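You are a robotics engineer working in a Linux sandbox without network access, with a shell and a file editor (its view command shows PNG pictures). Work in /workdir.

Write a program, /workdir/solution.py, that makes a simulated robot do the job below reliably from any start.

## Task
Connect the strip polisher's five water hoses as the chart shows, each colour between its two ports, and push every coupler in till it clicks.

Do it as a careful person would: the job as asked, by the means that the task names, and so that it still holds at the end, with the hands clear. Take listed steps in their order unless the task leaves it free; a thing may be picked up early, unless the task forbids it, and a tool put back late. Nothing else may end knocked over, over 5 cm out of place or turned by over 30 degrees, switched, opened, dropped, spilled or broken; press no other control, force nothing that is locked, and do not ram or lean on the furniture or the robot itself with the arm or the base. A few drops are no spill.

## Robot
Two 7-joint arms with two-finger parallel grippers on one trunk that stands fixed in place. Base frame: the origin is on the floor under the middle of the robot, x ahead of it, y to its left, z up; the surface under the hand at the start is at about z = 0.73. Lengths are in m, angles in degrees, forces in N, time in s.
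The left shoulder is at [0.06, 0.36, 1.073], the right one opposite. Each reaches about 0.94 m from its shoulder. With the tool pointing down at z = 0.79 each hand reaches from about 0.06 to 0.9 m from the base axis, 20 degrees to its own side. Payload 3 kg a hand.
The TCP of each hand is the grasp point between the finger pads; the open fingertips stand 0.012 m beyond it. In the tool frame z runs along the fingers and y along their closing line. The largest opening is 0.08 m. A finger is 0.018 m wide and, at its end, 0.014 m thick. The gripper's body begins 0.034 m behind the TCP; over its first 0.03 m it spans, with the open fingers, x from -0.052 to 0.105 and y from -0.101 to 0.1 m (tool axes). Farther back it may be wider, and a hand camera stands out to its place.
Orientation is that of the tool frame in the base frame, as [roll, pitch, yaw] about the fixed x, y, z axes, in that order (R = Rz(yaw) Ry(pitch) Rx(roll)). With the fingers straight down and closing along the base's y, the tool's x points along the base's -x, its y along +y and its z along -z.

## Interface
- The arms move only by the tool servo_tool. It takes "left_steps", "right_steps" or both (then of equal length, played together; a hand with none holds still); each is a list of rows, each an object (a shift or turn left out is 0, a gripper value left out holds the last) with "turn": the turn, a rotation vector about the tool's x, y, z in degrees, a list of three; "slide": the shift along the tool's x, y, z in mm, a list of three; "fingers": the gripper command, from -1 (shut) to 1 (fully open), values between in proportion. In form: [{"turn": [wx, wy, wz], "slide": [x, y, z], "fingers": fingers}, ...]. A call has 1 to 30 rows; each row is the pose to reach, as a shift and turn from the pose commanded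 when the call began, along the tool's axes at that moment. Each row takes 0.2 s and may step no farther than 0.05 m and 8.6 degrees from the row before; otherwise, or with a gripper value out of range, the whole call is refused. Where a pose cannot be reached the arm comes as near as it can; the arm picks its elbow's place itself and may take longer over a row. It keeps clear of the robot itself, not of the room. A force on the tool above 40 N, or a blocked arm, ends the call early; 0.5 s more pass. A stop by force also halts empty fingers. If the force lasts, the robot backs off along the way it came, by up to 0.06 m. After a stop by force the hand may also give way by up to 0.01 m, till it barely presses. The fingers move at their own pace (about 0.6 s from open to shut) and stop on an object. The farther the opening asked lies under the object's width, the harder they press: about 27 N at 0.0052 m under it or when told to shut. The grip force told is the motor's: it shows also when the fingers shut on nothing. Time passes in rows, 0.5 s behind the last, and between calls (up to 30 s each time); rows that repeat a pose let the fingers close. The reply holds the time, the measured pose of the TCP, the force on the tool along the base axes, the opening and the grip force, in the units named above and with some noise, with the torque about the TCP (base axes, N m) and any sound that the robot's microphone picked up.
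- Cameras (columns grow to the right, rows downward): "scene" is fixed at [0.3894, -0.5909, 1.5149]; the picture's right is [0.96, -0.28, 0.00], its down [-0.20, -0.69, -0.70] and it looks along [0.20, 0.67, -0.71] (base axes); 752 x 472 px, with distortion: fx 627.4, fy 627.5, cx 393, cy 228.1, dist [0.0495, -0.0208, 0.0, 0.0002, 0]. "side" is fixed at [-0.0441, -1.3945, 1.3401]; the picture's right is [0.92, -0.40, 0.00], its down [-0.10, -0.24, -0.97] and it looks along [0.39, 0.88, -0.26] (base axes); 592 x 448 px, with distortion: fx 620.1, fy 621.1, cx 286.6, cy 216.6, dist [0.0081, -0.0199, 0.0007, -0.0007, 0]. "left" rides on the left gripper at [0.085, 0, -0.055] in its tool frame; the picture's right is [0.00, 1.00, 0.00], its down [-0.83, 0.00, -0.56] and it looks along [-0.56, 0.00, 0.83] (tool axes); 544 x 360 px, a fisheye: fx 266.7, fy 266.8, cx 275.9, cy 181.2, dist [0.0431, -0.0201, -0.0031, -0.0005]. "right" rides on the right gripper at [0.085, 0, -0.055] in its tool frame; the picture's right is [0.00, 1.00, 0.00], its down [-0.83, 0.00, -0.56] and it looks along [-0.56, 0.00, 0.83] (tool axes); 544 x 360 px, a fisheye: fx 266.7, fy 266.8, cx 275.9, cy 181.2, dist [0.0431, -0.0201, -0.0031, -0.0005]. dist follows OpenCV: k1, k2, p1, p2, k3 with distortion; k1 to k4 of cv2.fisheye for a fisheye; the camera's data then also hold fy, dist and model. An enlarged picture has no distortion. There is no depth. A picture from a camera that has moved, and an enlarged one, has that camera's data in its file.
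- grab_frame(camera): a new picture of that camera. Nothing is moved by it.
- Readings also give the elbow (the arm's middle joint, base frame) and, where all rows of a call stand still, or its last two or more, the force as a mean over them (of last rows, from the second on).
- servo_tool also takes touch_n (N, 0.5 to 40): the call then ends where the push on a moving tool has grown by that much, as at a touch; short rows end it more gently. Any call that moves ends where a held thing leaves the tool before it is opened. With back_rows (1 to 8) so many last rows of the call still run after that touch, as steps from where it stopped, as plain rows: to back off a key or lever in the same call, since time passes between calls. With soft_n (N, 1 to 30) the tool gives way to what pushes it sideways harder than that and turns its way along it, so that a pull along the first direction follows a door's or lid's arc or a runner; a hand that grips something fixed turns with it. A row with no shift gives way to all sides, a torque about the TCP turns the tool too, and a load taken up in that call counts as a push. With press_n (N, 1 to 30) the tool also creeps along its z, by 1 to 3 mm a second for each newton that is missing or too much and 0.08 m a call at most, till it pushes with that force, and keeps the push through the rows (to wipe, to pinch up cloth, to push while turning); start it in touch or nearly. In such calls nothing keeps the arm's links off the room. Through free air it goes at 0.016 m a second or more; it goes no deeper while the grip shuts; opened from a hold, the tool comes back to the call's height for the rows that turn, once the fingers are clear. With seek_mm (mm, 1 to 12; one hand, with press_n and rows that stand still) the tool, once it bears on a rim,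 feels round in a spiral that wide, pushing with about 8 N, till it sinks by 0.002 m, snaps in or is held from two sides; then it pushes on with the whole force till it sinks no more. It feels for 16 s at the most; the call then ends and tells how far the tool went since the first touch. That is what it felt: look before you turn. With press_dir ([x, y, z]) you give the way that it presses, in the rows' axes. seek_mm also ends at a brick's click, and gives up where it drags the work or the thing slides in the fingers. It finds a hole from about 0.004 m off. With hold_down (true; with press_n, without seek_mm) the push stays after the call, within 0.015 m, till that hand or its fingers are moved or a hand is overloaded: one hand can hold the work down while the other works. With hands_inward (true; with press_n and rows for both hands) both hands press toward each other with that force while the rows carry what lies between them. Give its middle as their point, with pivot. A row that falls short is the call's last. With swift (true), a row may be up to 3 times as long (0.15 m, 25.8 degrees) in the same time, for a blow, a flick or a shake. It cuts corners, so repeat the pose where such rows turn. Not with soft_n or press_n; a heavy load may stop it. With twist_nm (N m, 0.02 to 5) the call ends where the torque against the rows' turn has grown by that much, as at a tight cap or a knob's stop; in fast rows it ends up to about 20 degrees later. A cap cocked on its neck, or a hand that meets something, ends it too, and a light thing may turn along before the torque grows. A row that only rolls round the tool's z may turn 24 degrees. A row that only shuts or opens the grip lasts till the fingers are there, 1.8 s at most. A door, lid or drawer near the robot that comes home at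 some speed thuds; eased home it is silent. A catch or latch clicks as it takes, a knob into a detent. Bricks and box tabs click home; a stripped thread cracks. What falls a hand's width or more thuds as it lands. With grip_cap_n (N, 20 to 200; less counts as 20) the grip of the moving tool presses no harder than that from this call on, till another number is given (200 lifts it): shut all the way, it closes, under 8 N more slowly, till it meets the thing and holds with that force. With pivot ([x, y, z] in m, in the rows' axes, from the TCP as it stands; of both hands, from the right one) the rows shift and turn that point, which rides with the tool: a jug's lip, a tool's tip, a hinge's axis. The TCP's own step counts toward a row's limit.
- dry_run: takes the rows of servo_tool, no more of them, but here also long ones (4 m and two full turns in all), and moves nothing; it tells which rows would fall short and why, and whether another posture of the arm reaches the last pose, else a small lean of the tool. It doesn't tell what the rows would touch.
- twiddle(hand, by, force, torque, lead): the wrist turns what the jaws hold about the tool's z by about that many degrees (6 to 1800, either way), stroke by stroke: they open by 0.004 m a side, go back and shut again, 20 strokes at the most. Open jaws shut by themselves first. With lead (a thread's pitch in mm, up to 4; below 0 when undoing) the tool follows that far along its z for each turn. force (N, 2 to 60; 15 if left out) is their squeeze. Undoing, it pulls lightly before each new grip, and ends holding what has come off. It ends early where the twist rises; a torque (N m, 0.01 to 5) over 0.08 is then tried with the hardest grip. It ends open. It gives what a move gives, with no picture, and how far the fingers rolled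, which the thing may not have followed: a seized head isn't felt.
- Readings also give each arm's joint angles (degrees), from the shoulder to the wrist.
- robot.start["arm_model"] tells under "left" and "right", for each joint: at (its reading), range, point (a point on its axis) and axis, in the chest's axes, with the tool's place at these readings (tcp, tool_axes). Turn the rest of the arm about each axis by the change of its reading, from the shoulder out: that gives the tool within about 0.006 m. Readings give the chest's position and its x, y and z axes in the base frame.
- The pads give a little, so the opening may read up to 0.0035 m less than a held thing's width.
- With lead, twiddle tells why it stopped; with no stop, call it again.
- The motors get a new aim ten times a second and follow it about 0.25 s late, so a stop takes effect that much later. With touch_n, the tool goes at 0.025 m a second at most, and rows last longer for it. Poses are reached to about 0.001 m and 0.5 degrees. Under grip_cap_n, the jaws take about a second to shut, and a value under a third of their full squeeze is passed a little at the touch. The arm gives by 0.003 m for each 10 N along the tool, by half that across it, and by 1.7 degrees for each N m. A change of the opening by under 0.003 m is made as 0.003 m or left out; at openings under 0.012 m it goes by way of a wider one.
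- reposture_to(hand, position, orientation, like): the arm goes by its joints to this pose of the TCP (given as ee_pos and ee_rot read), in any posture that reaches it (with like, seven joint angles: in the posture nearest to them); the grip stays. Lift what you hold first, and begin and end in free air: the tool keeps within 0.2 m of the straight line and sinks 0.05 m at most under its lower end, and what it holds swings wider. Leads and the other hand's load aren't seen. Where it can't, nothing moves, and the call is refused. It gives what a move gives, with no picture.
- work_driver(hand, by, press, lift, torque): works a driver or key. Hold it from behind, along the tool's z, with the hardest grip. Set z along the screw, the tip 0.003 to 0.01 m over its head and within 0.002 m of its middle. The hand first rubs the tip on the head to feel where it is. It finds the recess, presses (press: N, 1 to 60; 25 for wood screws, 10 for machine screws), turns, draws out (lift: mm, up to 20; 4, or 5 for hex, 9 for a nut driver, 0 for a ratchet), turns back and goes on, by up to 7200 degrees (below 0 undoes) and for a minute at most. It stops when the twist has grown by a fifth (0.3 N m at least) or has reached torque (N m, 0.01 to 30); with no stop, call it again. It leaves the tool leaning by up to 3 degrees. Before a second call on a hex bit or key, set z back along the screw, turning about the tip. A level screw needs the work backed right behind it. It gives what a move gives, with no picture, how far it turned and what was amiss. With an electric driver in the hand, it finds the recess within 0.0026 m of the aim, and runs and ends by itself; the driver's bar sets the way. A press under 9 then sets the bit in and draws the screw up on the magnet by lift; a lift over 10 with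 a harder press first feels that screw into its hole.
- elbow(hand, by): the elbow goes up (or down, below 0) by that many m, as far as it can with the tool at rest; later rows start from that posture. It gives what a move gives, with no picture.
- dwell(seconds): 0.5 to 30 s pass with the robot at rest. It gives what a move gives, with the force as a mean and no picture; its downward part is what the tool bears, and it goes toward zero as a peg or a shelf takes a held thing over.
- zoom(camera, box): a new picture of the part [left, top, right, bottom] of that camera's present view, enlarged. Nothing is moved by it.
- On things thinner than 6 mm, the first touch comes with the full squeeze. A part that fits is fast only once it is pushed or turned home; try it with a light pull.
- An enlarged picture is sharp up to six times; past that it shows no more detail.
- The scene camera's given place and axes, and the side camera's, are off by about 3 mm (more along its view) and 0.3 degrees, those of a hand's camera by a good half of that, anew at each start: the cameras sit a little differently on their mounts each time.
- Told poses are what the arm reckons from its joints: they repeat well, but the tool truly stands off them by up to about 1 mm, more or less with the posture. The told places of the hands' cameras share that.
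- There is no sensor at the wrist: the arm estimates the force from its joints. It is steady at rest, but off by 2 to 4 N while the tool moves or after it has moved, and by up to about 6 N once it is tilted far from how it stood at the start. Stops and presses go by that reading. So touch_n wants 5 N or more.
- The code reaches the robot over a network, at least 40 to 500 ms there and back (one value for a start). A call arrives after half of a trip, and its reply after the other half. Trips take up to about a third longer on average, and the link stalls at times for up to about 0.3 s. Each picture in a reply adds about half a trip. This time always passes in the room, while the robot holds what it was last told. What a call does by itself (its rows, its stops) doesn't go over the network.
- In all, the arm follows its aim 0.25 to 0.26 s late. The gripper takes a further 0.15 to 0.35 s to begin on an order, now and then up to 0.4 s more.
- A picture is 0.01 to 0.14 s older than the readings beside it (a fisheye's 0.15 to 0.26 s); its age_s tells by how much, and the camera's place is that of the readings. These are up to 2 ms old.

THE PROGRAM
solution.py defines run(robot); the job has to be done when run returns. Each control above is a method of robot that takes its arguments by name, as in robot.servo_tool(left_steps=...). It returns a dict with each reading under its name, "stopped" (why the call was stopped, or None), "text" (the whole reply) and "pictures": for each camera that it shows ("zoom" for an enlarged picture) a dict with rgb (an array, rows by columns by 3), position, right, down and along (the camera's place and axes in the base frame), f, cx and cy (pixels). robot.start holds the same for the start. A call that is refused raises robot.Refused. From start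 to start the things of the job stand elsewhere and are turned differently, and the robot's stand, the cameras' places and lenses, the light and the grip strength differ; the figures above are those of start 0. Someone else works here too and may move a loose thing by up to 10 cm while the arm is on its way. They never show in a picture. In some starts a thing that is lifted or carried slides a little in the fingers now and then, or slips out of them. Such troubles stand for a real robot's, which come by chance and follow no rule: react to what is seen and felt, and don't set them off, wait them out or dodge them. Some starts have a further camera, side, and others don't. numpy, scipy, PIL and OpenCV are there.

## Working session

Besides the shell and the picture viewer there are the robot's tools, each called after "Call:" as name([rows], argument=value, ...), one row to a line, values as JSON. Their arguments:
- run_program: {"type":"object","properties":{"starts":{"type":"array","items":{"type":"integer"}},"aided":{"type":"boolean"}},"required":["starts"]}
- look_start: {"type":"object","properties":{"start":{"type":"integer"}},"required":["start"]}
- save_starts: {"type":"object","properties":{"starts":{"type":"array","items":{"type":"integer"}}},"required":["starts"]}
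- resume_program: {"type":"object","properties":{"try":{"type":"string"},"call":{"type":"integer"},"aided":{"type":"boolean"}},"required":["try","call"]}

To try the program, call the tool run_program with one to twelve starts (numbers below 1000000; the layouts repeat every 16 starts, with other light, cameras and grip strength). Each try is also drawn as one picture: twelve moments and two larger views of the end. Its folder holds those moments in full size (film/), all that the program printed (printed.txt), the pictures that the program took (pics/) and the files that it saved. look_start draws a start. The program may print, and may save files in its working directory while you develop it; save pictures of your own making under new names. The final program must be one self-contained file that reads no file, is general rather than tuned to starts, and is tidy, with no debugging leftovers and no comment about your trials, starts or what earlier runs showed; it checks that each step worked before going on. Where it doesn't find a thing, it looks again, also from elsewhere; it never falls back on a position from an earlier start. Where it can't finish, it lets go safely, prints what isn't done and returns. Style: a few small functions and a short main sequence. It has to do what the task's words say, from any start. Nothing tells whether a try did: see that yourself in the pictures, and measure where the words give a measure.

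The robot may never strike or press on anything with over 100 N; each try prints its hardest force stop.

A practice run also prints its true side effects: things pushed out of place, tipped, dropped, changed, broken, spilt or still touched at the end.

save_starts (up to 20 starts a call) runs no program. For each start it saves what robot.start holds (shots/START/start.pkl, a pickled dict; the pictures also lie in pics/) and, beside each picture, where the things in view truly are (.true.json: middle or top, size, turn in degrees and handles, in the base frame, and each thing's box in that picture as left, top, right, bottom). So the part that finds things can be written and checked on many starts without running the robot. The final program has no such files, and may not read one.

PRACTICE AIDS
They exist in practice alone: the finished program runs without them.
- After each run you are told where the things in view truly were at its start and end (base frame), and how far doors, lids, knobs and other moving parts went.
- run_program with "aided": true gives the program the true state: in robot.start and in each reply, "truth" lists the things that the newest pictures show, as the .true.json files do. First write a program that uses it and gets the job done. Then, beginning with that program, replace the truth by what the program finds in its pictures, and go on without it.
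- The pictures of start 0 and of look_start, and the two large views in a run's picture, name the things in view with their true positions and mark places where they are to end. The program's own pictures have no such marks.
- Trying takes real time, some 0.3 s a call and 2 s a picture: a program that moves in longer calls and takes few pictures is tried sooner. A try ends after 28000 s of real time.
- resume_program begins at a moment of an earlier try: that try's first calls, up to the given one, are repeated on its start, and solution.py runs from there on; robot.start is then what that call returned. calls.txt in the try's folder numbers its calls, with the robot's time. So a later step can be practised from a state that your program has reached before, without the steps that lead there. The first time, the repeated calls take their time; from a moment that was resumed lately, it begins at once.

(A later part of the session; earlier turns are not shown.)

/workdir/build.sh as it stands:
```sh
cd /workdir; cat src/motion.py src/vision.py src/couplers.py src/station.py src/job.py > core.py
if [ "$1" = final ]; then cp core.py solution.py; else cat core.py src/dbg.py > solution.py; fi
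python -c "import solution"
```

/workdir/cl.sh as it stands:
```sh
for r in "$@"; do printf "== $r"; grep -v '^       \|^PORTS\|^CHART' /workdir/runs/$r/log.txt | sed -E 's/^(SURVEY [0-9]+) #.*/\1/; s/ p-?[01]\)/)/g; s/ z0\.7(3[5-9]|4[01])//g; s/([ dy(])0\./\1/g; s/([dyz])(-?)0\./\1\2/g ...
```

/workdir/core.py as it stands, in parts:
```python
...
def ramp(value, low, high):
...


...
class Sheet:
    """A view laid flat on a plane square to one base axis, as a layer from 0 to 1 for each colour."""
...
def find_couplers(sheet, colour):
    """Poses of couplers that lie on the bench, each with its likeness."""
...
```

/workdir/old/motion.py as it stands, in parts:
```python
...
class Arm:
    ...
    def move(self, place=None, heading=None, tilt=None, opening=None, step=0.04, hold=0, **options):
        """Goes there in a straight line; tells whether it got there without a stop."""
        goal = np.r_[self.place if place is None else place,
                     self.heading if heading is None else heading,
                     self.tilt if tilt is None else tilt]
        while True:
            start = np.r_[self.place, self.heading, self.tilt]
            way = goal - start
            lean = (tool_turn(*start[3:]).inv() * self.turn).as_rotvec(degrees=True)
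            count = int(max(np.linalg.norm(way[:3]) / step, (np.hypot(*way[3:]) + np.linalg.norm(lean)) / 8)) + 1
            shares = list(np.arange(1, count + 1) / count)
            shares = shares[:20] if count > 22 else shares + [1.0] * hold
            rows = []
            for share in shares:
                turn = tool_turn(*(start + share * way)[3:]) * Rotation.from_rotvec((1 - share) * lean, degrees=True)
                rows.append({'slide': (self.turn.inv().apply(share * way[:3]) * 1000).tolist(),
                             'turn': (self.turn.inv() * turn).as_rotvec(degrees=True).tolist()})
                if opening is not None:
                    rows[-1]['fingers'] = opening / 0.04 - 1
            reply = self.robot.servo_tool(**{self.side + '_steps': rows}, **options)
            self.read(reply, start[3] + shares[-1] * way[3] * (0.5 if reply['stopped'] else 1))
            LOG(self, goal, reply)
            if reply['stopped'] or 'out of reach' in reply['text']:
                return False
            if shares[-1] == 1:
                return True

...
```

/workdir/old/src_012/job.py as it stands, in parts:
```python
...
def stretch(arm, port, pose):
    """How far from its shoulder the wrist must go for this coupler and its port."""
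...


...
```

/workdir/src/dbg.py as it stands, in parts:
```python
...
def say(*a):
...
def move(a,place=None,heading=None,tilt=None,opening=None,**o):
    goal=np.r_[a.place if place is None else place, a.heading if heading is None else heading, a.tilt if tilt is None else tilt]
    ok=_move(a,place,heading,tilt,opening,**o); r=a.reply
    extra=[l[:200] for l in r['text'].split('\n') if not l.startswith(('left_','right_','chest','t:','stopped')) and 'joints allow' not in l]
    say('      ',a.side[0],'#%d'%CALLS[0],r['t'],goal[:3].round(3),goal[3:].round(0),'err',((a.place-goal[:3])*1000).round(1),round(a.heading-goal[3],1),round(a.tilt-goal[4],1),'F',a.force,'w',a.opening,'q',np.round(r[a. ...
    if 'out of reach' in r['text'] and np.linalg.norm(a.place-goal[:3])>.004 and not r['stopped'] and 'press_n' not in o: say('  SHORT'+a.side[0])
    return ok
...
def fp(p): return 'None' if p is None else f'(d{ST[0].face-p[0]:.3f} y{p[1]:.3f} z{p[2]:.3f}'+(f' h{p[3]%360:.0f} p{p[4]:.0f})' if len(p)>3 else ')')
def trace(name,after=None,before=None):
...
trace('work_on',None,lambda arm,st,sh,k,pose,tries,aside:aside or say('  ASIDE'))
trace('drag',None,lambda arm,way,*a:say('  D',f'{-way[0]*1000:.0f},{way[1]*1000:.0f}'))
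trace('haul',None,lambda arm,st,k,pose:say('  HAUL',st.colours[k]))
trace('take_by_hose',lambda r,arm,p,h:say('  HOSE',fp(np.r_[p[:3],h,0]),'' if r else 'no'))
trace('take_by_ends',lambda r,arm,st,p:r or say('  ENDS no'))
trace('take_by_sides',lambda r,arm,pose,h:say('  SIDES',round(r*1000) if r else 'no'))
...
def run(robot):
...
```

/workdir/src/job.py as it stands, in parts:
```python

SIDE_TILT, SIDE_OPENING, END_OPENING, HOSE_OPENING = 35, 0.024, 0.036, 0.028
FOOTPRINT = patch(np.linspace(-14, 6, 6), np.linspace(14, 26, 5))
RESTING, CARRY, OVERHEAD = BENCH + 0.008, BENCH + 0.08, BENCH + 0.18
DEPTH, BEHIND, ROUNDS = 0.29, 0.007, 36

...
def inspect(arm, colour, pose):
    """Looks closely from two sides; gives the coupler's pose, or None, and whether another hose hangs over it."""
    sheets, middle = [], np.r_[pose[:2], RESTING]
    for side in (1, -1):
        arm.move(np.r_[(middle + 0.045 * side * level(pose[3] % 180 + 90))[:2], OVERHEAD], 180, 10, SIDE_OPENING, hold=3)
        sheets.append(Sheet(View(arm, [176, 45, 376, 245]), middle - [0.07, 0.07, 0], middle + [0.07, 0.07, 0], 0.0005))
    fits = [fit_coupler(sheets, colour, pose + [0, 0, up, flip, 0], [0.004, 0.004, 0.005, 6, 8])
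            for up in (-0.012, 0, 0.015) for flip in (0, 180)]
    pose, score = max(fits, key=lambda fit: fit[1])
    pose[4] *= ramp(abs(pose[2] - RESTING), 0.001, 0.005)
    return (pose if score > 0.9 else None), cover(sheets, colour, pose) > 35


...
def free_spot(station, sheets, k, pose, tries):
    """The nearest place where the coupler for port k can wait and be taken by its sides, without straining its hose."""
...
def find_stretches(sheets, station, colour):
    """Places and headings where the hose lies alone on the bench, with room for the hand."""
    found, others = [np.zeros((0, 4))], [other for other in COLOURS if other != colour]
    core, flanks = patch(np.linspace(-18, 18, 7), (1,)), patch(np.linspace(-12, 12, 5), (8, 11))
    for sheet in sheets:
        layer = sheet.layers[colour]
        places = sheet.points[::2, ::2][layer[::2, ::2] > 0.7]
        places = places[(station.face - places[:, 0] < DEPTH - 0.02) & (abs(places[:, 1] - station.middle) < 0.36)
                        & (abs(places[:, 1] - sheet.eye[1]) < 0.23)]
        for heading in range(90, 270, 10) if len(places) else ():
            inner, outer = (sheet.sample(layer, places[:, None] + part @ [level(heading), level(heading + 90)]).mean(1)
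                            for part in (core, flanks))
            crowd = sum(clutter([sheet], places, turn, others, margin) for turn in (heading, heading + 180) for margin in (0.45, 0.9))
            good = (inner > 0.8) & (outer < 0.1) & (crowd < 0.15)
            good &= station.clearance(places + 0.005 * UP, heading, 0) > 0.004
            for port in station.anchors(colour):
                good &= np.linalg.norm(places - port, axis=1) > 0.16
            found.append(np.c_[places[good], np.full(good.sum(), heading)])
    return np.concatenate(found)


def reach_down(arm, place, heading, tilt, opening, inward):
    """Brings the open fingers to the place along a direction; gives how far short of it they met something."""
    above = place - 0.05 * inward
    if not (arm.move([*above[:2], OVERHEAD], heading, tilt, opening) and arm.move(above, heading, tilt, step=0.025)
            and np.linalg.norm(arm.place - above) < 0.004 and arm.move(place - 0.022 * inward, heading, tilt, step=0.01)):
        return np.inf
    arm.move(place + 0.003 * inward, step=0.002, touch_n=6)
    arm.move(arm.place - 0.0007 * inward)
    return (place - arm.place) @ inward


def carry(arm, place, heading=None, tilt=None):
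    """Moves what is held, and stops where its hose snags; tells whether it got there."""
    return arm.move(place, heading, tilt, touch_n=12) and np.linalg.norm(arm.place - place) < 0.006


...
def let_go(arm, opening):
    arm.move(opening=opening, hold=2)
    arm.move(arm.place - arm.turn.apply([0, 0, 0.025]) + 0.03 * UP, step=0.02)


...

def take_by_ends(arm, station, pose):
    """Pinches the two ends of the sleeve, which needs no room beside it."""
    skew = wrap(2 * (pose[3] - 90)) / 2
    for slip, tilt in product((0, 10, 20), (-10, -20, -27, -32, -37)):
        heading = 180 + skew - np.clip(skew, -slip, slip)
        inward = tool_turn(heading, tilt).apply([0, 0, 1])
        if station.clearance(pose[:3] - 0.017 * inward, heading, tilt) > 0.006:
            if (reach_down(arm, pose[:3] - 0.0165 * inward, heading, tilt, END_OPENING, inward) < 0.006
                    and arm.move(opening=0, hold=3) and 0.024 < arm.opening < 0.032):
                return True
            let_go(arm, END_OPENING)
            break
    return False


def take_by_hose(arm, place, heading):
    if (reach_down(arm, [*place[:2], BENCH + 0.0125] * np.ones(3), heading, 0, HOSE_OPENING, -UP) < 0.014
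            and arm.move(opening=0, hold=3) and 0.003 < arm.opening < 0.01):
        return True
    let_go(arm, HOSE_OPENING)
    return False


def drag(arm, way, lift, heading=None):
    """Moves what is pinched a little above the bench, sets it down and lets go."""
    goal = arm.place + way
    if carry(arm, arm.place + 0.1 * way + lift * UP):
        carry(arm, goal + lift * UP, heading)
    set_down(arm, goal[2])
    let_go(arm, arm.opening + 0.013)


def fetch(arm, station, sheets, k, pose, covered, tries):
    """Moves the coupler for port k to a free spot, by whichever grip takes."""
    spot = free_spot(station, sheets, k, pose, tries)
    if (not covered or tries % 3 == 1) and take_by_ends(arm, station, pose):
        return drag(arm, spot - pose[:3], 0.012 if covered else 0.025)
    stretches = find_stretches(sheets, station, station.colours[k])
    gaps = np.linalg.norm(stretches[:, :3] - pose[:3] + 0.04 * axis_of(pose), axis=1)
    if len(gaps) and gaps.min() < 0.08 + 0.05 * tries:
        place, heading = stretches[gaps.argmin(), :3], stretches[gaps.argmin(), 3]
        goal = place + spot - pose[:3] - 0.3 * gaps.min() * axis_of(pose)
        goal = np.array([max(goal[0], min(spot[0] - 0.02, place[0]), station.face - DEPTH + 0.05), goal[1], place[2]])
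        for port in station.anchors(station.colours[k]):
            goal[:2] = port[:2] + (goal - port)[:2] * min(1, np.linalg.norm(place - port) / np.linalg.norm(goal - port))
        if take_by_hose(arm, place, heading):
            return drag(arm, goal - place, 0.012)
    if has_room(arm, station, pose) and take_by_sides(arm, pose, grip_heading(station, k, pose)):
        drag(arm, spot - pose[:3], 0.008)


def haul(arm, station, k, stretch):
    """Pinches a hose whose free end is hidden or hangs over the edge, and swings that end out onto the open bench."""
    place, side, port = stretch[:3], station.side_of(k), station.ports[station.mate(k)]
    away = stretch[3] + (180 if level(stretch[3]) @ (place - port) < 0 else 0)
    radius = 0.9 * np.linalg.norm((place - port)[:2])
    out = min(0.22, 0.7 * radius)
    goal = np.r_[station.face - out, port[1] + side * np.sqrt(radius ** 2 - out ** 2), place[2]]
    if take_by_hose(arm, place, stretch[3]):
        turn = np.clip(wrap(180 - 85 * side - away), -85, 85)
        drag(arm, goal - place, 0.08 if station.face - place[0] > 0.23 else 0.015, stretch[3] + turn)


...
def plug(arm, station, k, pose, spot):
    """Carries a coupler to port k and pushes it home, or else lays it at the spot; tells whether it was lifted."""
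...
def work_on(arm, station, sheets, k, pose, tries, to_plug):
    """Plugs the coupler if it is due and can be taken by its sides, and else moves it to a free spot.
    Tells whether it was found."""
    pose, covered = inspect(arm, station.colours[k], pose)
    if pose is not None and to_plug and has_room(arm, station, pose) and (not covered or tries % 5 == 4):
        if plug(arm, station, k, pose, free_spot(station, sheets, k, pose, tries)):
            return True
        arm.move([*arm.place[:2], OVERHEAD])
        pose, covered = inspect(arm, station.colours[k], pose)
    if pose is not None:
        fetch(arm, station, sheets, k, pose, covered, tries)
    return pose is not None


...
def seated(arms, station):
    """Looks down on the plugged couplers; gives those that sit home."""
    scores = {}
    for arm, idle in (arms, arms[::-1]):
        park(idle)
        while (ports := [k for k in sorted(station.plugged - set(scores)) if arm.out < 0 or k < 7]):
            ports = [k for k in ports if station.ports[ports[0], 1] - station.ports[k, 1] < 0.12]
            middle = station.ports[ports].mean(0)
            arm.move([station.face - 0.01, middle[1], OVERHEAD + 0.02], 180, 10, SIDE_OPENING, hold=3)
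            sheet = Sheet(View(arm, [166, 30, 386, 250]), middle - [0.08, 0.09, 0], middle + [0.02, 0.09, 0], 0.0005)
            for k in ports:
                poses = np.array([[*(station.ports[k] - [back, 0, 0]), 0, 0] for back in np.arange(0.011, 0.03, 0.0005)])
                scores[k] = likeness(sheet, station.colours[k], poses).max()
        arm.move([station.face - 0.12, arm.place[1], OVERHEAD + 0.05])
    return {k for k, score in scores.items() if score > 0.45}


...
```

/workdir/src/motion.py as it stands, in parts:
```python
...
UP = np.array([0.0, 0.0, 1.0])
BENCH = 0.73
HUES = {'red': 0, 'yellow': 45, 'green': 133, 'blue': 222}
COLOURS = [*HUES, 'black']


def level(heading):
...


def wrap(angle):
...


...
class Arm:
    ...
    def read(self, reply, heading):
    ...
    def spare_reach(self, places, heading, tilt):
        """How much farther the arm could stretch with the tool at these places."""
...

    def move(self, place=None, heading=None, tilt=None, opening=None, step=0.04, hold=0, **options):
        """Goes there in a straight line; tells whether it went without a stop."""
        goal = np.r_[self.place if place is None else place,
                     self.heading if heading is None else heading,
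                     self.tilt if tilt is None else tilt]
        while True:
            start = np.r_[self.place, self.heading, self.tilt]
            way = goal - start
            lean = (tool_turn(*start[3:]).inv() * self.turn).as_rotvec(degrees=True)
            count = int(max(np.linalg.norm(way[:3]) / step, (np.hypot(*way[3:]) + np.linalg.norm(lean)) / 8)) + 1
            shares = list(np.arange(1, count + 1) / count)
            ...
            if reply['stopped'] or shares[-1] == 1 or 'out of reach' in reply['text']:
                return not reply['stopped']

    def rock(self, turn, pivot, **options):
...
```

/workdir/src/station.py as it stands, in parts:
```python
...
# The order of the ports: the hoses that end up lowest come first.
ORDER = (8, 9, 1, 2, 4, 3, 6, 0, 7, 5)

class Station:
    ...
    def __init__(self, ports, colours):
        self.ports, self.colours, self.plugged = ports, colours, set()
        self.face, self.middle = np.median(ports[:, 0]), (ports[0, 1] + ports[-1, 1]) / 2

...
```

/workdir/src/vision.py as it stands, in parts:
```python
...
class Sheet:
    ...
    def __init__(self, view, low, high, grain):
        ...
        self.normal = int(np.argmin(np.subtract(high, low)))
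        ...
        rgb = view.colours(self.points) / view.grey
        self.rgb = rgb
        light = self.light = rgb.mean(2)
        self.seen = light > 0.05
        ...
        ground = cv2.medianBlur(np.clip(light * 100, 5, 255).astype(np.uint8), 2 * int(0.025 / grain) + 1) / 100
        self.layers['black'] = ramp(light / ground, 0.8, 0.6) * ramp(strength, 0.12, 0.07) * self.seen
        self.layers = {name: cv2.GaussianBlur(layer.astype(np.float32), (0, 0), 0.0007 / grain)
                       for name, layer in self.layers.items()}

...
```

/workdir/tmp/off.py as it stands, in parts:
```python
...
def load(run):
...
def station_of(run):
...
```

```bash
cd /workdir && cat > tmp/t2.py <<'E'
exec(open('/workdir/tmp/off.py').read())
from multiprocessing import Pool
def one(run):
    st=station_of(run); V=[v for v in load(run) if v.tag=='survey']; out=[]
    for i in range(0,min(len(V)//2,12),2):
        row=[]
        for mode in (0,1):
            fits=[]
            for v,o in zip(V[2*i:2*i+2],(1,-1)):
                m=st.middle+.18*o
                s=Sheet(v,[st.face-DEPTH-.03,m-.27,RESTING],[st.face-.005,m+.27,RESTING],.001)
                if mode:
                    light=s.light; ground=cv2.medianBlur(np.clip(light*100,5,255).astype(np.uint8),51)/100
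                    raw=(ramp(light/ground,.8,.6)*ramp(abs(s.tint),.12,.07)*s.seen).astype(np.float32)
                    closed=cv2.morphologyEx(raw,cv2.MORPH_CLOSE,np.ones((7,7)))
                    raw=np.maximum(raw,closed*ramp(abs(s.tint),.12,.07)).astype(np.float32)
                    s.layers['black']=cv2.GaussianBlur(raw,(0,0),.7)
                fits+=[(sc,p) for p,sc in find_couplers(s,'black') if st.face-p[0]<DEPTH-.005]
            keep=[]
            for sc,p in sorted(fits,key=lambda f:-f[0]):
                if all(np.linalg.norm(p[:3]-q[:3])>.025 for _,q in keep): keep.append((sc,p))
            row.append('/'.join('%.0f'%(100*k[0]) for k in keep[:3]))
        out.append('>'.join(row))
    return run[4:]+' '+'  '.join(out)
with Pool(6) as p:
    for l in p.map(one,sys.argv[1:]): print(l)
E
nproc; python tmp/t2.py 019_start19 019_start20 019_start23 019_start26 019_start28 019_start31 016_start2 016_start13 016_start8 014_start9 014_start11 014_start5
```

```text
2
start19 98/88/69>103/102/70  100/87/63>103/103/66  98/93/77>104/103/79  98/92/73>106/100/75  98/93/76>104/101/77  98/94/72>105/102/74
start20 109/100/71>110/109/74  113/104/80>116/113/81  106/105/65>115/105/69  111/106/71>120/111/74  108/103/71>116/107/72  105/102/66>112/105/66
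start23 114/108/59>126/116/62  113/102/65>118/114/68  108/102/66>123/108/67  114/111/73>119/114/73  113/109/73>114/113/73  116/108/68>118/109/69
start26 114/99/72>128/99/73  110/99/64>125/98/65  101/98/67>115/100/68  106/95>107/99  109/94/64>110/98/76  104/98/63>108/99/65
start28 124/93/64>125/109/64  126/78/54>127/85/79  124/76/71>126/76/72  120/76/62>122/77/72  124/73/57>125/74/62  125/68/62>127/74/68
start31 123/116/76>125/123/80  122/93/77>122/108/80  124/96/80>124/106/81  119/93/78>119/106/82  121/97/81>121/111/82  123/98/82>123/107/82
start2 120/120/51>128/121/51  118/101/64>119/107/64  124/105/56>126/110/58  119/106/59>121/113/59  119/100/61>119/113/62  120/103/71>121/115/71
start13 115/109/65>116/113/68  117/109>118/113  115/109/57>117/109/57  114/107/54>115/115/56  115/108/54>116/114/54  114/108>117/107/52
start8 102/99/73>109/98/74  105/101/72>115/99/73  107/97/71>112/96/72  103/99/72>112/98/73  100/97/71>111/96/72  100/98/72>107/97/74
start9 105/96/63>107/105/63  110/97>109/108/52  108/94/61>107/104/68  108/93>108/104  109/97>109/107  104/97/65>106/103/68
start11 106/102/68>120/102/69  110/99/68>116/100/69  113/103/69>119/102/70  106/102/69>112/102/69  108/101/70>115/100/70  113/102/69>118/102/70
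start5 107/104/64>109/106/65  110/105/69>110/109/71  111/105/67>113/104/68  110/109/66>119/109/67  108/102/65>109/106/66  117/102/50>120/101/50
```

```bash
cd /workdir && mkdir -p old/src_019 && cp src/*.py old/src_019/ && cat > tmp/ed1.py <<'E'
import re
def sub(path,a,b,n=1):
    s=open(path).read(); assert s.count(a)==n,(path,a,s.count(a)); open(path,'w').write(s.replace(a,b))
M,V,S,J='src/motion.py','src/vision.py','src/station.py','src/job.py'
sub(M,'''"""Goes there in a straight line; tells whether it went without a stop."""''','''"""Goes there in a straight line; tells whether it got there without a stop."""''')
sub(M,'''                return not reply['stopped']
''','''                return not reply['stopped'] and np.linalg.norm(self.place - goal[:3]) < 0.006

    def hover(self, target, height):
        """Holds the camera over a target, leaning back where the arm would be stretched."""
        for tilt in (10, 0, -10):
            place = target + Rotation.from_euler('y', tilt - 10, degrees=True).apply(height * UP)
            if self.spare_reach(place, 180, tilt) > 0:
                break
        self.move(place, 180, tilt, SIDE_OPENING, hold=3)
''')
sub(M,'''COLOURS = [*HUES, 'black']
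''','''COLOURS = [*HUES, 'black']
SIDE_OPENING, END_OPENING = 0.024, 0.036
''')
sub(V,'''        self.rgb = rgb
''','''        self.rgb = rgb  # DEV
''')
sub(V,'''        self.layers['black'] = ramp(light / ground, 0.8, 0.6) * ramp(strength, 0.12, 0.07) * self.seen
''','''        grey = ramp(strength, 0.12, 0.07) * self.seen
        gloss = np.ones((2 * int(0.003 / grain) + 1,) * 2)
        self.layers['black'] = np.minimum(cv2.morphologyEx(ramp(light / ground, 0.8, 0.6) * grey, cv2.MORPH_CLOSE, gloss), grey)
''')
sub(S,'''        self.ports, self.colours, self.plugged = ports, colours, set()
''','''        self.ports, self.colours, self.plugged, self.misses = ports, colours, set(), []
''')
sub(J,'''SIDE_TILT, SIDE_OPENING, END_OPENING, HOSE_OPENING = 35, 0.024, 0.036, 0.028
''','''SIDE_TILT = 35
''')
sub(J,'0.29, 0.007, 36','0.29, 0.007, 60')
sub(J,'''        arm.move(np.r_[(middle + 0.045 * side * level(pose[3] % 180 + 90))[:2], OVERHEAD], 180, 10, SIDE_OPENING, hold=3)
''','''        arm.hover(middle + 0.045 * side * level(pose[3] % 180 + 90), OVERHEAD - RESTING)
''')
sub(J,'''            arm.move([station.face - 0.01, middle[1], OVERHEAD + 0.02], 180, 10, SIDE_OPENING, hold=3)
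''','''            arm.hover(middle - [0.01, 0, 0], 0.15)
''')
sub(J,'''for turn in (heading, heading + 180) for margin in (0.45, 0.9))
            good = (inner > 0.8) & (outer < 0.1) & (crowd < 0.15)''','''for turn in (heading, heading + 180) for margin in (0.45, 0.75, 1.1))
            good = (inner > 0.8) & (outer < 0.1) & (crowd < 0.12)''')
sub(J,'''                good &= np.linalg.norm(places - port, axis=1) > 0.16
''','''                good &= np.linalg.norm(places - port, axis=1) > 0.16
            for miss in station.misses:
                good &= np.linalg.norm(places - miss, axis=1) > 0.02
''')
sub(J,'''    if not (arm.move([*above[:2], OVERHEAD], heading, tilt, opening) and arm.move(above, heading, tilt, step=0.025)
            and np.linalg.norm(arm.place - above) < 0.004 and arm.move(place - 0.022 * inward, heading, tilt, step=0.01)):''',
'''    if not (arm.move([*above[:2], OVERHEAD], heading, tilt, opening) and arm.move(above, heading, tilt, step=0.025)
            and arm.move(place - 0.022 * inward, heading, tilt, step=0.01)):''')
sub(J,'''    """Moves what is held, and stops where its hose snags; tells whether it got there."""
    return arm.move(place, heading, tilt, touch_n=12) and np.linalg.norm(arm.place - place) < 0.006
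''','''    """Moves what is held; where a hose snags, it goes back a little. Tells whether it got there."""
    start = np.r_[arm.place, arm.heading, arm.tilt]
    if arm.move(place, heading, tilt, touch_n=12):
        return True
    back = start - np.r_[arm.place, arm.heading, arm.tilt]
    back *= 0.025 / max(np.linalg.norm(back[:3]), 0.025)
    arm.move(arm.place + back[:3], arm.heading + back[3], arm.tilt + back[4], step=0.01)
    return False
''')
sub(J,'''    arm.move(opening=opening, hold=2)
    arm.move(arm.place - arm.turn.apply([0, 0, 0.025]) + 0.03 * UP, step=0.02)
''','''    """Opens the fingers and goes up; a hose that has caught on them is given slack, so that it drops off."""
    arm.move(opening=opening, hold=2)
    arm.move(arm.place - arm.turn.apply([0, 0, 0.025]) + 0.01 * UP, touch_n=10)
    for _ in range(4):
        if arm.move([*arm.place[:2], OVERHEAD], touch_n=10):
            return
        arm.move(arm.place + 0.025 * level(np.degrees(np.arctan2(arm.force[1], arm.force[0]))), touch_n=10)
    arm.move([*arm.place[:2], OVERHEAD], step=0.01)
''')
sub(J,'''def take_by_ends(arm, station, pose):
    """Pinches the two ends of the sleeve, which needs no room beside it."""
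    skew = wrap(2 * (pose[3] - 90)) / 2
    for slip, tilt in product((0, 10, 20), (-10, -20, -27, -32, -37)):''','''def take_by_ends(arm, station, pose, slips):
    """Pinches the two ends of the sleeve, which needs no room beside it, askew by one of the angles at the most."""
    skew = wrap(2 * (pose[3] - 90)) / 2
    for slip, tilt in product(slips, (-10, -20, -27, -32, -37)):''')
sub(J,'''def take_by_hose(arm, place, heading):
    if (reach_down(arm, [*place[:2], BENCH + 0.0125] * np.ones(3), heading, 0, HOSE_OPENING, -UP) < 0.014
            and arm.move(opening=0, hold=3) and 0.003 < arm.opening < 0.01):
        return True
    let_go(arm, HOSE_OPENING)
    return False
''','''def take_by_hose(arm, station, stretch):
    """Pinches the hose on the bench; a place where that fails is not tried again."""
    if (reach_down(arm, np.r_[stretch[:2], BENCH + 0.0125], stretch[3], 0, SIDE_OPENING, -UP) < 0.014
            and arm.move(opening=0, hold=3) and 0.003 < arm.opening < 0.01):
        return True
    station.misses.append(stretch[:3])
    let_go(arm, SIDE_OPENING)
    return False
''')
sub(J,'''    """Moves what is pinched a little above the bench, sets it down and lets go."""
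    goal = arm.place + way
    if carry(arm, arm.place + 0.1 * way + lift * UP):
        carry(arm, goal + lift * UP, heading)
''','''    """Moves what is pinched a little above the bench, or higher if it snags there; sets it down and lets go."""
    goal = arm.place + way
    for height in (lift, lift + 0.05):
        if (carry(arm, np.r_[(0.9 * arm.place + 0.1 * goal)[:2], goal[2] + height])
                and carry(arm, goal + height * UP, heading)):
            break
''')
sub(J,'''    if (not covered or tries % 3 == 1) and take_by_ends(arm, station, pose):''','''    if (not covered or tries % 3 == 1) and take_by_ends(arm, station, pose, (0, 10, 20)[:2 + tries % 2]):''')
sub(J,'''gaps.min() < 0.08 + 0.05 * tries:
        place, heading = stretches[gaps.argmin(), :3], stretches[gaps.argmin(), 3]
''','''gaps.min() < 0.13 + 0.04 * tries:
        place = stretches[gaps.argmin(), :3]
''')
sub(J,'''        if take_by_hose(arm, place, heading):''','''        if take_by_hose(arm, station, stretches[gaps.argmin()]):''')
sub(J,'''    if take_by_hose(arm, place, stretch[3]):''','''    if take_by_hose(arm, station, stretch):''')
sub(J,'''(not covered or tries % 5 == 4):
        if plug(arm, station, k, pose, free_spot(station, sheets, k, pose, tries)):
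            return True
        arm.move([*arm.place[:2], OVERHEAD])
''','''(not covered or tries % 2 == 0):
        if plug(arm, station, k, pose, free_spot(station, sheets, k, pose, tries)):
            return True
''')
sub(J,'''    arm.move([*arm.place[:2], OVERHEAD])
    arm.move([station.face - 0.17, arm.place[1], OVERHEAD + 0.02], np.clip(arm.heading, 90, 270))
''','''    arm.move([station.face - 0.17, arm.place[1], OVERHEAD + 0.02])
''')
D='src/dbg.py'
sub(D,"trace('take_by_hose',lambda r,arm,p,h:say('  HOSE',fp(np.r_[p[:3],h,0]),'' if r else 'no'))","trace('take_by_hose',lambda r,arm,st,p:say('  HOSE',fp(np.r_[p[:4],0]),'' if r else 'no'))")
sub(D,"lambda r,arm,st,p:r or say('  ENDS no')","lambda r,arm,st,p,s:r or say('  ENDS no')")
sub(D,"    if 'out of reach' in r['text']","    if TAG[0]=='let_go' and r['stopped']: say('  CAUGHT')\n    if 'out of reach' in r['text']")
sub(D,"trace('drag',","trace('let_go')\ntrace('drag',")
sub(S,"ORDER = (8, 9, 1, 2, 4, 3, 6, 0, 7, 5)","ORDER = (8, 9, 1, 2, 4, 3, 7, 5, 6, 0)")
E
python tmp/ed1.py && sh build.sh
```

```text
(no output)
```

Call:
run_program(starts=[20,28,31,9,11,13])

```text
start 20: the program ran to its end; ended at 1002 s after 453 calls; force stops 0; side effects: none; picture: runs/020_start20/film.png
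truly, at the start (base frame, m): blue hose middle [0.627, 0.218, 0.734]; blue coupler middle [0.639, 0.375, 0.738], turned -6.0 degrees; blue coupler middle [0.619, 0.06, 0.738], turned -3.0 degrees; yellow hose middle [0.595, 0.128, 0.734]; yellow coupler middle [0.599, 0.401, 0.738], turned -6.0 degrees; yellow coupler middle [0.588, -0.144, 0.738], turned -4.0 degrees; red hose middle [0.485, 0.065, 0.734]; red coupler middle [0.537, 0.313, 0.738], turned -6.0 degrees; red coupler middle [0.435, -0.182, 0.738], turned 0.0 degrees; black hose middle [0.519, 0.062, 0.737]; black coupler middle [0.478, 0.341, 0.738], turned -167.0 degrees; black coupler middle [0.552, -0.219, 0.738], turned 6.0 degrees; green hose middle [0.443, 0.0, 0.736]; green coupler middle [0.416, 0.18, 0.738], turned -175.0 degrees; green coupler middle [0.509, -0.167, 0.738], turned 27.0 degrees
truly, at the end (base frame, m): blue hose middle [0.582, 0.343, 0.771]; blue coupler middle [0.666, 0.387, 0.782], turned -40.0 degrees; blue coupler middle [0.666, 0.296, 0.782], turned -91.0 degrees; yellow hose middle [0.564, 0.022, 0.753]; yellow coupler middle [0.666, 0.208, 0.782], turned -86.0 degrees; yellow coupler middle [0.666, -0.164, 0.781], turned -116.0 degrees; red hose middle [0.567, 0.099, 0.761]; red coupler middle [0.665, 0.252, 0.781], turned -81.0 degrees; red coupler middle [0.666, -0.079, 0.782], turned 164.0 degrees; black hose middle [0.563, 0.244, 0.766]; black coupler middle [0.666, 0.454, 0.782], turned -89.0 degrees; black coupler middle [0.666, 0.068, 0.772], turned -90.0 degrees; green hose middle [0.578, 0.085, 0.767]; green coupler middle [0.666, 0.164, 0.782], turned -90.0 degrees; green coupler middle [0.666, 0.005, 0.782], turned -89.0 degrees; slotted rail middle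 [0.433, 0.72, 0.742], turned -89.0 degrees
END 1001.8 10

start 28: the program ran to its end; ended at 1424 s after 642 calls; force stops 1, the hardest at 40 N; side effects: none; picture: runs/020_start28/film.png
truly, at the start (base frame, m): blue hose middle [0.684, 0.259, 0.734]; blue coupler middle [0.67, 0.416, 0.738], turned -2.0 degrees; blue coupler middle [0.697, 0.102, 0.738], turned -1.0 degrees; yellow hose middle [0.643, 0.16, 0.734]; yellow coupler middle [0.63, 0.432, 0.738], turned 2.0 degrees; yellow coupler middle [0.64, -0.112, 0.738], turned -3.0 degrees; red hose middle [0.587, 0.079, 0.734]; red coupler middle [0.594, 0.332, 0.738], turned -3.0 degrees; red coupler middle [0.578, -0.173, 0.738], turned -3.0 degrees; black hose middle [0.615, 0.228, 0.735]; black coupler middle [0.582, 0.507, 0.738], turned 3.0 degrees; black coupler middle [0.694, -0.037, 0.739], turned -60.0 degrees; green hose middle [0.486, 0.167, 0.734]; green coupler middle [0.475, 0.349, 0.738], turned -1.0 degrees; green coupler middle [0.5, -0.015, 0.738], turned -2.0 degrees
truly, at the end (base frame, m): blue hose middle [0.63, 0.389, 0.781]; blue coupler middle [0.716, 0.437, 0.782], turned -91.0 degrees; blue coupler middle [0.716, 0.346, 0.782], turned -89.0 degrees; yellow hose middle [0.612, 0.067, 0.752]; yellow coupler middle [0.715, 0.258, 0.782], turned -63.0 degrees; yellow coupler middle [0.716, -0.114, 0.782], turned -136.0 degrees; red hose middle [0.616, 0.131, 0.763]; red coupler middle [0.716, 0.302, 0.782], turned -97.0 degrees; red coupler middle [0.716, -0.029, 0.781], turned -126.0 degrees; black hose middle [0.605, 0.31, 0.761]; black coupler middle [0.716, 0.504, 0.782], turned -55.0 degrees; black coupler middle [0.716, 0.119, 0.772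], turned -15.0 degrees; green hose middle [0.625, 0.136, 0.764]; green coupler middle [0.716, 0.214, 0.782], turned 11.0 degrees; green coupler middle [0.716, 0.055, 0.782], turned 117.0 degrees; slotted rail middle [0.483, 0.77, 0.742], turned -89.0 degrees
END 1423.8 10

start 31: the program ran to its end; ended at 1217 s after 537 calls; force stops 0; side effects: none; picture: runs/020_start31/film.png
truly, at the start (base frame, m): blue hose middle [0.746, 0.271, 0.734]; blue coupler middle [0.747, 0.428, 0.738], turned -4.0 degrees; blue coupler middle [0.755, 0.114, 0.738], turned 1.0 degrees; yellow hose middle [0.714, 0.164, 0.735]; yellow coupler middle [0.663, 0.431, 0.739], turned -73.0 degrees; yellow coupler middle [0.74, -0.107, 0.738], turned 4.0 degrees; red hose middle [0.674, 0.25, 0.734]; red coupler middle [0.617, 0.496, 0.738], turned 10.0 degrees; red coupler middle [0.698, 0.0, 0.738], turned -1.0 degrees; black hose middle [0.64, 0.258, 0.737]; black coupler middle [0.719, 0.528, 0.738], turned 160.0 degrees; black coupler middle [0.613, -0.017, 0.738], turned 10.0 degrees; green hose middle [0.604, 0.067, 0.736]; green coupler middle [0.608, 0.25, 0.738], turned 159.0 degrees; green coupler middle [0.599, -0.115, 0.738], turned 6.0 degrees
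truly, at the end (base frame, m): blue hose middle [0.682, 0.393, 0.774]; blue coupler middle [0.766, 0.436, 0.782], turned 86.0 degrees; blue coupler middle [0.766, 0.346, 0.782], turned -108.0 degrees; yellow hose middle [0.664, 0.073, 0.756]; yellow coupler middle [0.766, 0.258, 0.782], turned -84.0 degrees; yellow coupler middle [0.766, -0.114, 0.782], turned -148.0 degrees; red hose middle [0.666, 0.141, 0.756]; red coupler middle [0.766, 0.302, 0.782], turned 76.0 degrees; red coupler middle [0.766, -0.029, 0.782], turned -136.0 degrees; black hose middle [0.661, 0.308, 0.752]; black coupler middle [0.766, 0.504, 0.782], turned 36.0 degrees; black coupler middle [0.766, 0.118, 0.772], turned -71.0 degrees; green hose middle [0.674, 0.133, 0.771]; green coupler middle [0.766, 0.214, 0.782], turned -85.0 degrees; green coupler middle [0.766, 0.055, 0.782], turned 147.0 degrees; slotted rail middle [0.533, 0.77, 0.742], turned -89.0 degrees
END 1216.5 10

start 9: the program ran to its end; ended at 1127 s after 623 calls; force stops 0; side effects: none; picture: runs/020_start9/film.png
truly, at the start (base frame, m): blue hose middle [0.679, 0.161, 0.738]; blue coupler middle [0.714, 0.315, 0.738], turned 169.0 degrees; blue coupler middle [0.647, 0.007, 0.738], turned -15.0 degrees; yellow hose middle [0.667, 0.121, 0.734]; yellow coupler middle [0.692, 0.391, 0.738], turned -14.0 degrees; yellow coupler middle [0.645, -0.149, 0.738], turned -12.0 degrees; red hose middle [0.591, 0.07, 0.734]; red coupler middle [0.582, 0.322, 0.738], turned -1.0 degrees; red coupler middle [0.597, -0.183, 0.738], turned 0.0 degrees; black hose middle [0.505, 0.111, 0.734]; black coupler middle [0.478, 0.392, 0.738], turned 0.0 degrees; black coupler middle [0.532, -0.17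, 0.738], turned 1.0 degrees; green hose middle [0.481, 0.074, 0.734]; green coupler middle [0.469, 0.256, 0.738], turned -1.0 degrees; green coupler middle [0.495, -0.108, 0.738], turned -2.0 degrees
truly, at the end (base frame, m): blue hose middle [0.665, 0.335, 0.751]; blue coupler middle [0.77, 0.329, 0.738], turned 68.0 degrees; blue coupler middle [0.716, 0.296, 0.782], turned 91.0 degrees; yellow hose middle [0.615, 0.025, 0.754]; yellow coupler middle [0.716, 0.208, 0.782], turned 71.0 degrees; yellow coupler middle [0.716, -0.164, 0.782], turned -172.0 degrees; red hose middle [0.616, 0.086, 0.76]; red coupler middle [0.716, 0.252, 0.782], turned -21.0 degrees; red coupler middle [0.716, -0.079, 0.782], turned -137.0 degrees; black hose middle [0.607, 0.259, 0.759]; black coupler middle [0.716, 0.454, 0.782], turned 41.0 degrees; black coupler middle [0.716, 0.069, 0.772], turned 58.0 degrees; green hose middle [0.625, 0.083, 0.765]; green coupler middle [0.716, 0.164, 0.782], turned -79.0 degrees; green coupler middle [0.716, 0.005, 0.782], turned -139.0 degrees; slotted rail middle [0.483, 0.72, 0.742], turned -89.0 degrees
Not done: blue, port 1.
END 1127.3 9

start 11: the program ran to its end; ended at 1074 s after 454 calls; force stops 0; side effects: none; picture: runs/020_start11/film.png
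truly, at the start (base frame, m): blue hose middle [0.626, 0.121, 0.734]; blue coupler middle [0.623, 0.278, 0.738], turned -2.0 degrees; blue coupler middle [0.619, -0.036, 0.738], turned -7.0 degrees; yellow hose middle [0.652, 0.082, 0.734]; yellow coupler middle [0.653, 0.355, 0.738], turned -1.0 degrees; yellow coupler middle [0.645, -0.19, 0.738], turned -3.0 degrees; red hose middle [0.557, 0.162, 0.734]; red coupler middle [0.567, 0.415, 0.738], turned -5.0 degrees; red coupler middle [0.546, -0.09, 0.738], turned -4.0 degrees; black hose middle [0.457, 0.091, 0.734]; black coupler middle [0.484, 0.372, 0.738], turned -10.0 degrees; black coupler middle [0.428, -0.19, 0.738], turned -9.0 degrees; green hose middle [0.464, 0.163, 0.736]; green coupler middle [0.447, 0.343, 0.738], turned 46.0 degrees; green coupler middle [0.527, -0.005, 0.738], turned -55.0 degrees
truly, at the end (base frame, m): blue hose middle [0.582, 0.343, 0.775]; blue coupler middle [0.666, 0.386, 0.782], turned -50.0 degrees; blue coupler middle [0.666, 0.296, 0.782], turned -68.0 degrees; yellow hose middle [0.564, 0.022, 0.754]; yellow coupler middle [0.666, 0.208, 0.782], turned -64.0 degrees; yellow coupler middle [0.666, -0.165, 0.782], turned 151.0 degrees; red hose middle [0.566, 0.086, 0.761]; red coupler middle [0.666, 0.252, 0.782], turned -85.0 degrees; red coupler middle [0.666, -0.08, 0.782], turned 144.0 degrees; black hose middle [0.557, 0.259, 0.76]; black coupler middle [0.666, 0.454, 0.782], turned -153.0 degrees; black coupler middle [0.666, 0.068, 0.772], turned -36.0 degrees; green hose middle [0.575, 0.082, 0.765]; green coupler middle [0.666, 0.164, 0.782], turned -90.0 degrees; green coupler middle [0.666, 0.005, 0.782], turned -93.0 degrees; slotted rail middle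 [0.433, 0.72, 0.742], turned -89.0 degrees
END 1074.1 10

start 13: the program ran to its end; ended at 904 s after 399 calls; force stops 0; side effects: none; picture: runs/020_start13/film.png
truly, at the start (base frame, m): blue hose middle [0.689, 0.218, 0.734]; blue coupler middle [0.681, 0.375, 0.738], turned -1.0 degrees; blue coupler middle [0.707, 0.061, 0.738], turned 8.0 degrees; yellow hose middle [0.644, 0.065, 0.734]; yellow coupler middle [0.638, 0.338, 0.738], turned -3.0 degrees; yellow coupler middle [0.649, -0.207, 0.738], turned -1.0 degrees; red hose middle [0.609, 0.112, 0.734]; red coupler middle [0.594, 0.363, 0.738], turned 5.0 degrees; red coupler middle [0.587, -0.138, 0.738], turned -12.0 degrees; black hose middle [0.542, 0.187, 0.734]; black coupler middle [0.552, 0.469, 0.738], turned -8.0 degrees; black coupler middle [0.532, -0.096, 0.738], turned -7.0 degrees; green hose middle [0.482, 0.083, 0.734]; green coupler middle [0.489, 0.266, 0.738], turned -6.0 degrees; green coupler middle [0.478, -0.099, 0.738], turned -8.0 degrees
truly, at the end (base frame, m): blue hose middle [0.632, 0.343, 0.775]; blue coupler middle [0.716, 0.387, 0.782], turned -58.0 degrees; blue coupler middle [0.716, 0.296, 0.782], turned -30.0 degrees; yellow hose middle [0.614, 0.022, 0.755]; yellow coupler middle [0.716, 0.208, 0.782], turned -98.0 degrees; yellow coupler middle [0.716, -0.165, 0.782], turned 169.0 degrees; red hose middle [0.615, 0.085, 0.761]; red coupler middle [0.716, 0.252, 0.782], turned -89.0 degrees; red coupler middle [0.716, -0.079, 0.782], turned -154.0 degrees; black hose middle [0.606, 0.259, 0.761]; black coupler middle [0.716, 0.454, 0.782], turned 103.0 degrees; black coupler middle [0.716, 0.069, 0.772], turned -17.0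 degrees; green hose middle [0.625, 0.083, 0.766]; green coupler middle [0.716, 0.164, 0.782], turned -91.0 degrees; green coupler middle [0.716, 0.005, 0.782], turned -91.0 degrees; slotted rail middle [0.483, 0.72, 0.742], turned -89.0 degrees
END 904.3 10
```

```bash
cd /workdir; sh cl.sh 020_start9 | head -32; sh cl.sh 020_start28; python tmp/map.py 3 020_start9@0:18:2
```

```text
== 020_start9
0 ASIDE blue d081 y009 h256 r-35 D 99,24
1 red d131 y-180 h272 S9 OK1
2 yel d084 y-146 h263 r-26 D 48,-32
3 yel d131 y-178 h263 S9 OK1
4 ASIDE red d133 y340 h84 D 51,-72
5 ASIDE yel d059 y284 h68 r-30 COV64 
6 ASIDE yel d059 y284 h68 r-30 COV61 D 57,-36
7 blue d031 y284 h51 r-40 ENDS no
8 blue d031 y284 h51 r-40 ENDS no HOSE d154 y126 h240 D -0,66
9 ASIDE yel d135 y293 h79 D 17,-40
10 blue d197 y101 z742 h230 p-2 S10 OK1
11
12
13
14 yel d148 y255 h76 S8 OK1
15
16 red d191 y287 h76 S6 OK1
17 grn d233 y-105 h274 S9 OK1
18
19
20 HAUL grn HOSE d270 y032 h160 D -99,148
21 grn d202 y257 h97 S6 OK1
22
23 blk d196 y-167 h274 S9 OK2
24 blk d269 y504 h96 S6 OK1
25
26
27
28
29
30
== 020_start28
0 ASIDE blk d033 y-034 h298 r-50 ENDS no
1 red d149 y-169 h268 S8 OK1
2 ASIDE blk d021 y-045 h290 r-70 COV330 
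3 ASIDE blk d020 y-045 h290 r-70 COV333 ENDS no
4 yel d087 y-108 h270 r-14 D 37,-32
5 yel d124 y-139 h268 S8 OK1
6 ASIDE red d162 y367 h78 D 38,-36
7 ASIDE yel d080 y349 h78 r-16 D 48,-48
8 blue d057 y414 h95 r-51 D 91,24
9 blue d175 y429 h114 COV52 D 21,28
10 blue d195 y457 h114 S8 OK1
11 blue d137 y204 h275 S13 OK1
12 yel d126 y301 h77 S10 OK1
13 ASIDE blk d033 y-050 h307 r-40 COV69 HOSE d102 y039 h130 D 62,-95 SNAG d142 y-021 z754
14
15 HAUL red HOSE d270 y-045 h180 D -99,190
16
17 HAUL red HOSE d270 y091 h170 D -84,70
18 grn d237 y-012 h275 S9 OK2
19
20 grn d253 y287 h108 S14 OK2
21 HAUL red FORCE#455 HOSE d270 y167 h180 D -60,19 THUD 1013.4
22 blk d181 y363 h69 S11 OK2
23 ASIDE blk NONE atd154 y159 h291 s0.52 
24 blk d142 y025 z744 h299 p-11 s1.05 COV51 ENDS no HOSE d166 y195 h90 no S5 D 66,20
25 blk d211 y054 h273 S11 OK1
26
27 HAUL red HOSE d270 y279 h150 D -50,-12 THUD 1316.3
28 red d234 y350 h124 S8 OK2 SEAT out [] END 1423.8 [0, 1, 2, 3, 4, 5, 6, 7, 8, 9]
```

View /workdir/tmp/a.png

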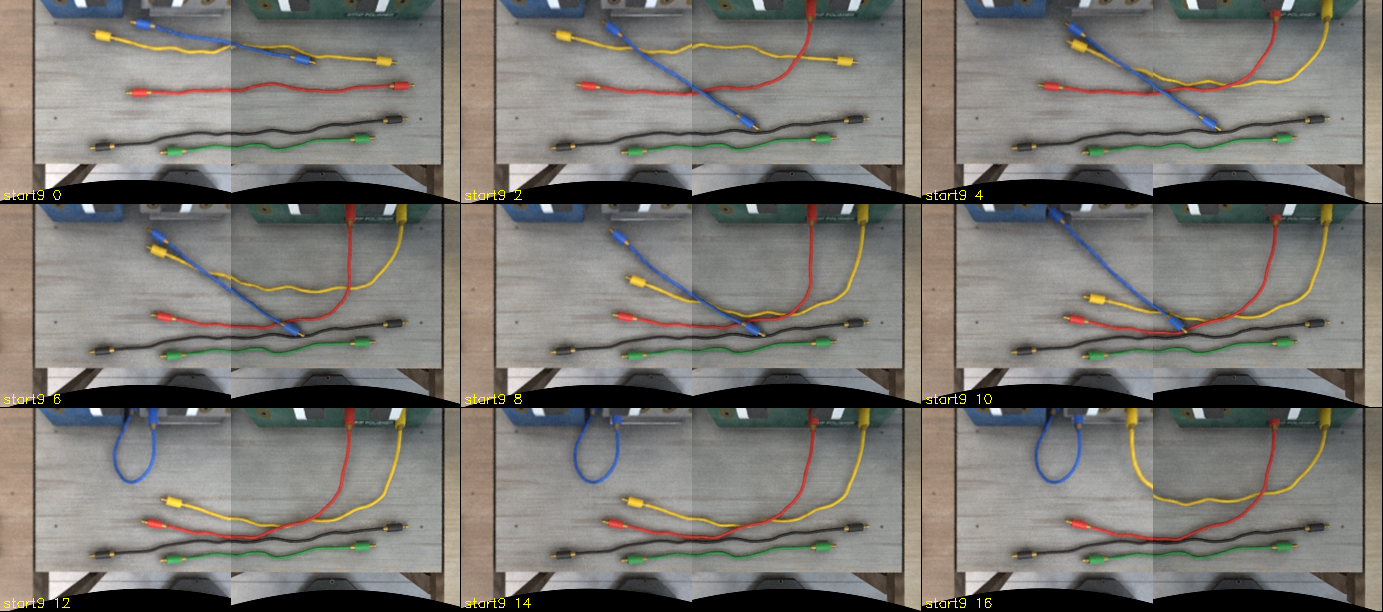

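```bash
cd /workdir && python tmp/map.py 3 020_start28@11:29:2; sh cl.sh 020_start20 020_start31 020_start11 | grep -E '==|SNAG|POP|THUD|False|FORCE|HAUL|SHORT|LOST|NONE|END|CAUGHT|no|COV'
```

```text
== 020_start20
12 grn d183 y287 h112 COV52 S13 OK2
15 blk d135 y458 h110 S9 OK1 SEAT out [] END 1001.8 [0, 1, 2, 3, 4, 5, 6, 7, 8, 9]
== 020_start31
5 ASIDE red d134 y398 h89 COV42 S7 D 78,-28
10 blue d155 y212 h270 p-3 COV40 S10 OK1
19 blk d147 y585 h104 S8 OK1 SEAT out [] END 1216.5 [0, 1, 2, 3, 4, 5, 6, 7, 8, 9]
== 020_start11
6 ASIDE yel d035 y276 h65 r-50 D 73,-44 SHORTl SNAG d067 y268 z777 SHORTl
15 blk d180 y516 h79 S9 OK1 SEAT out [] END 1074.1 [0, 1, 2, 3, 4, 5, 6, 7, 8, 9]
```

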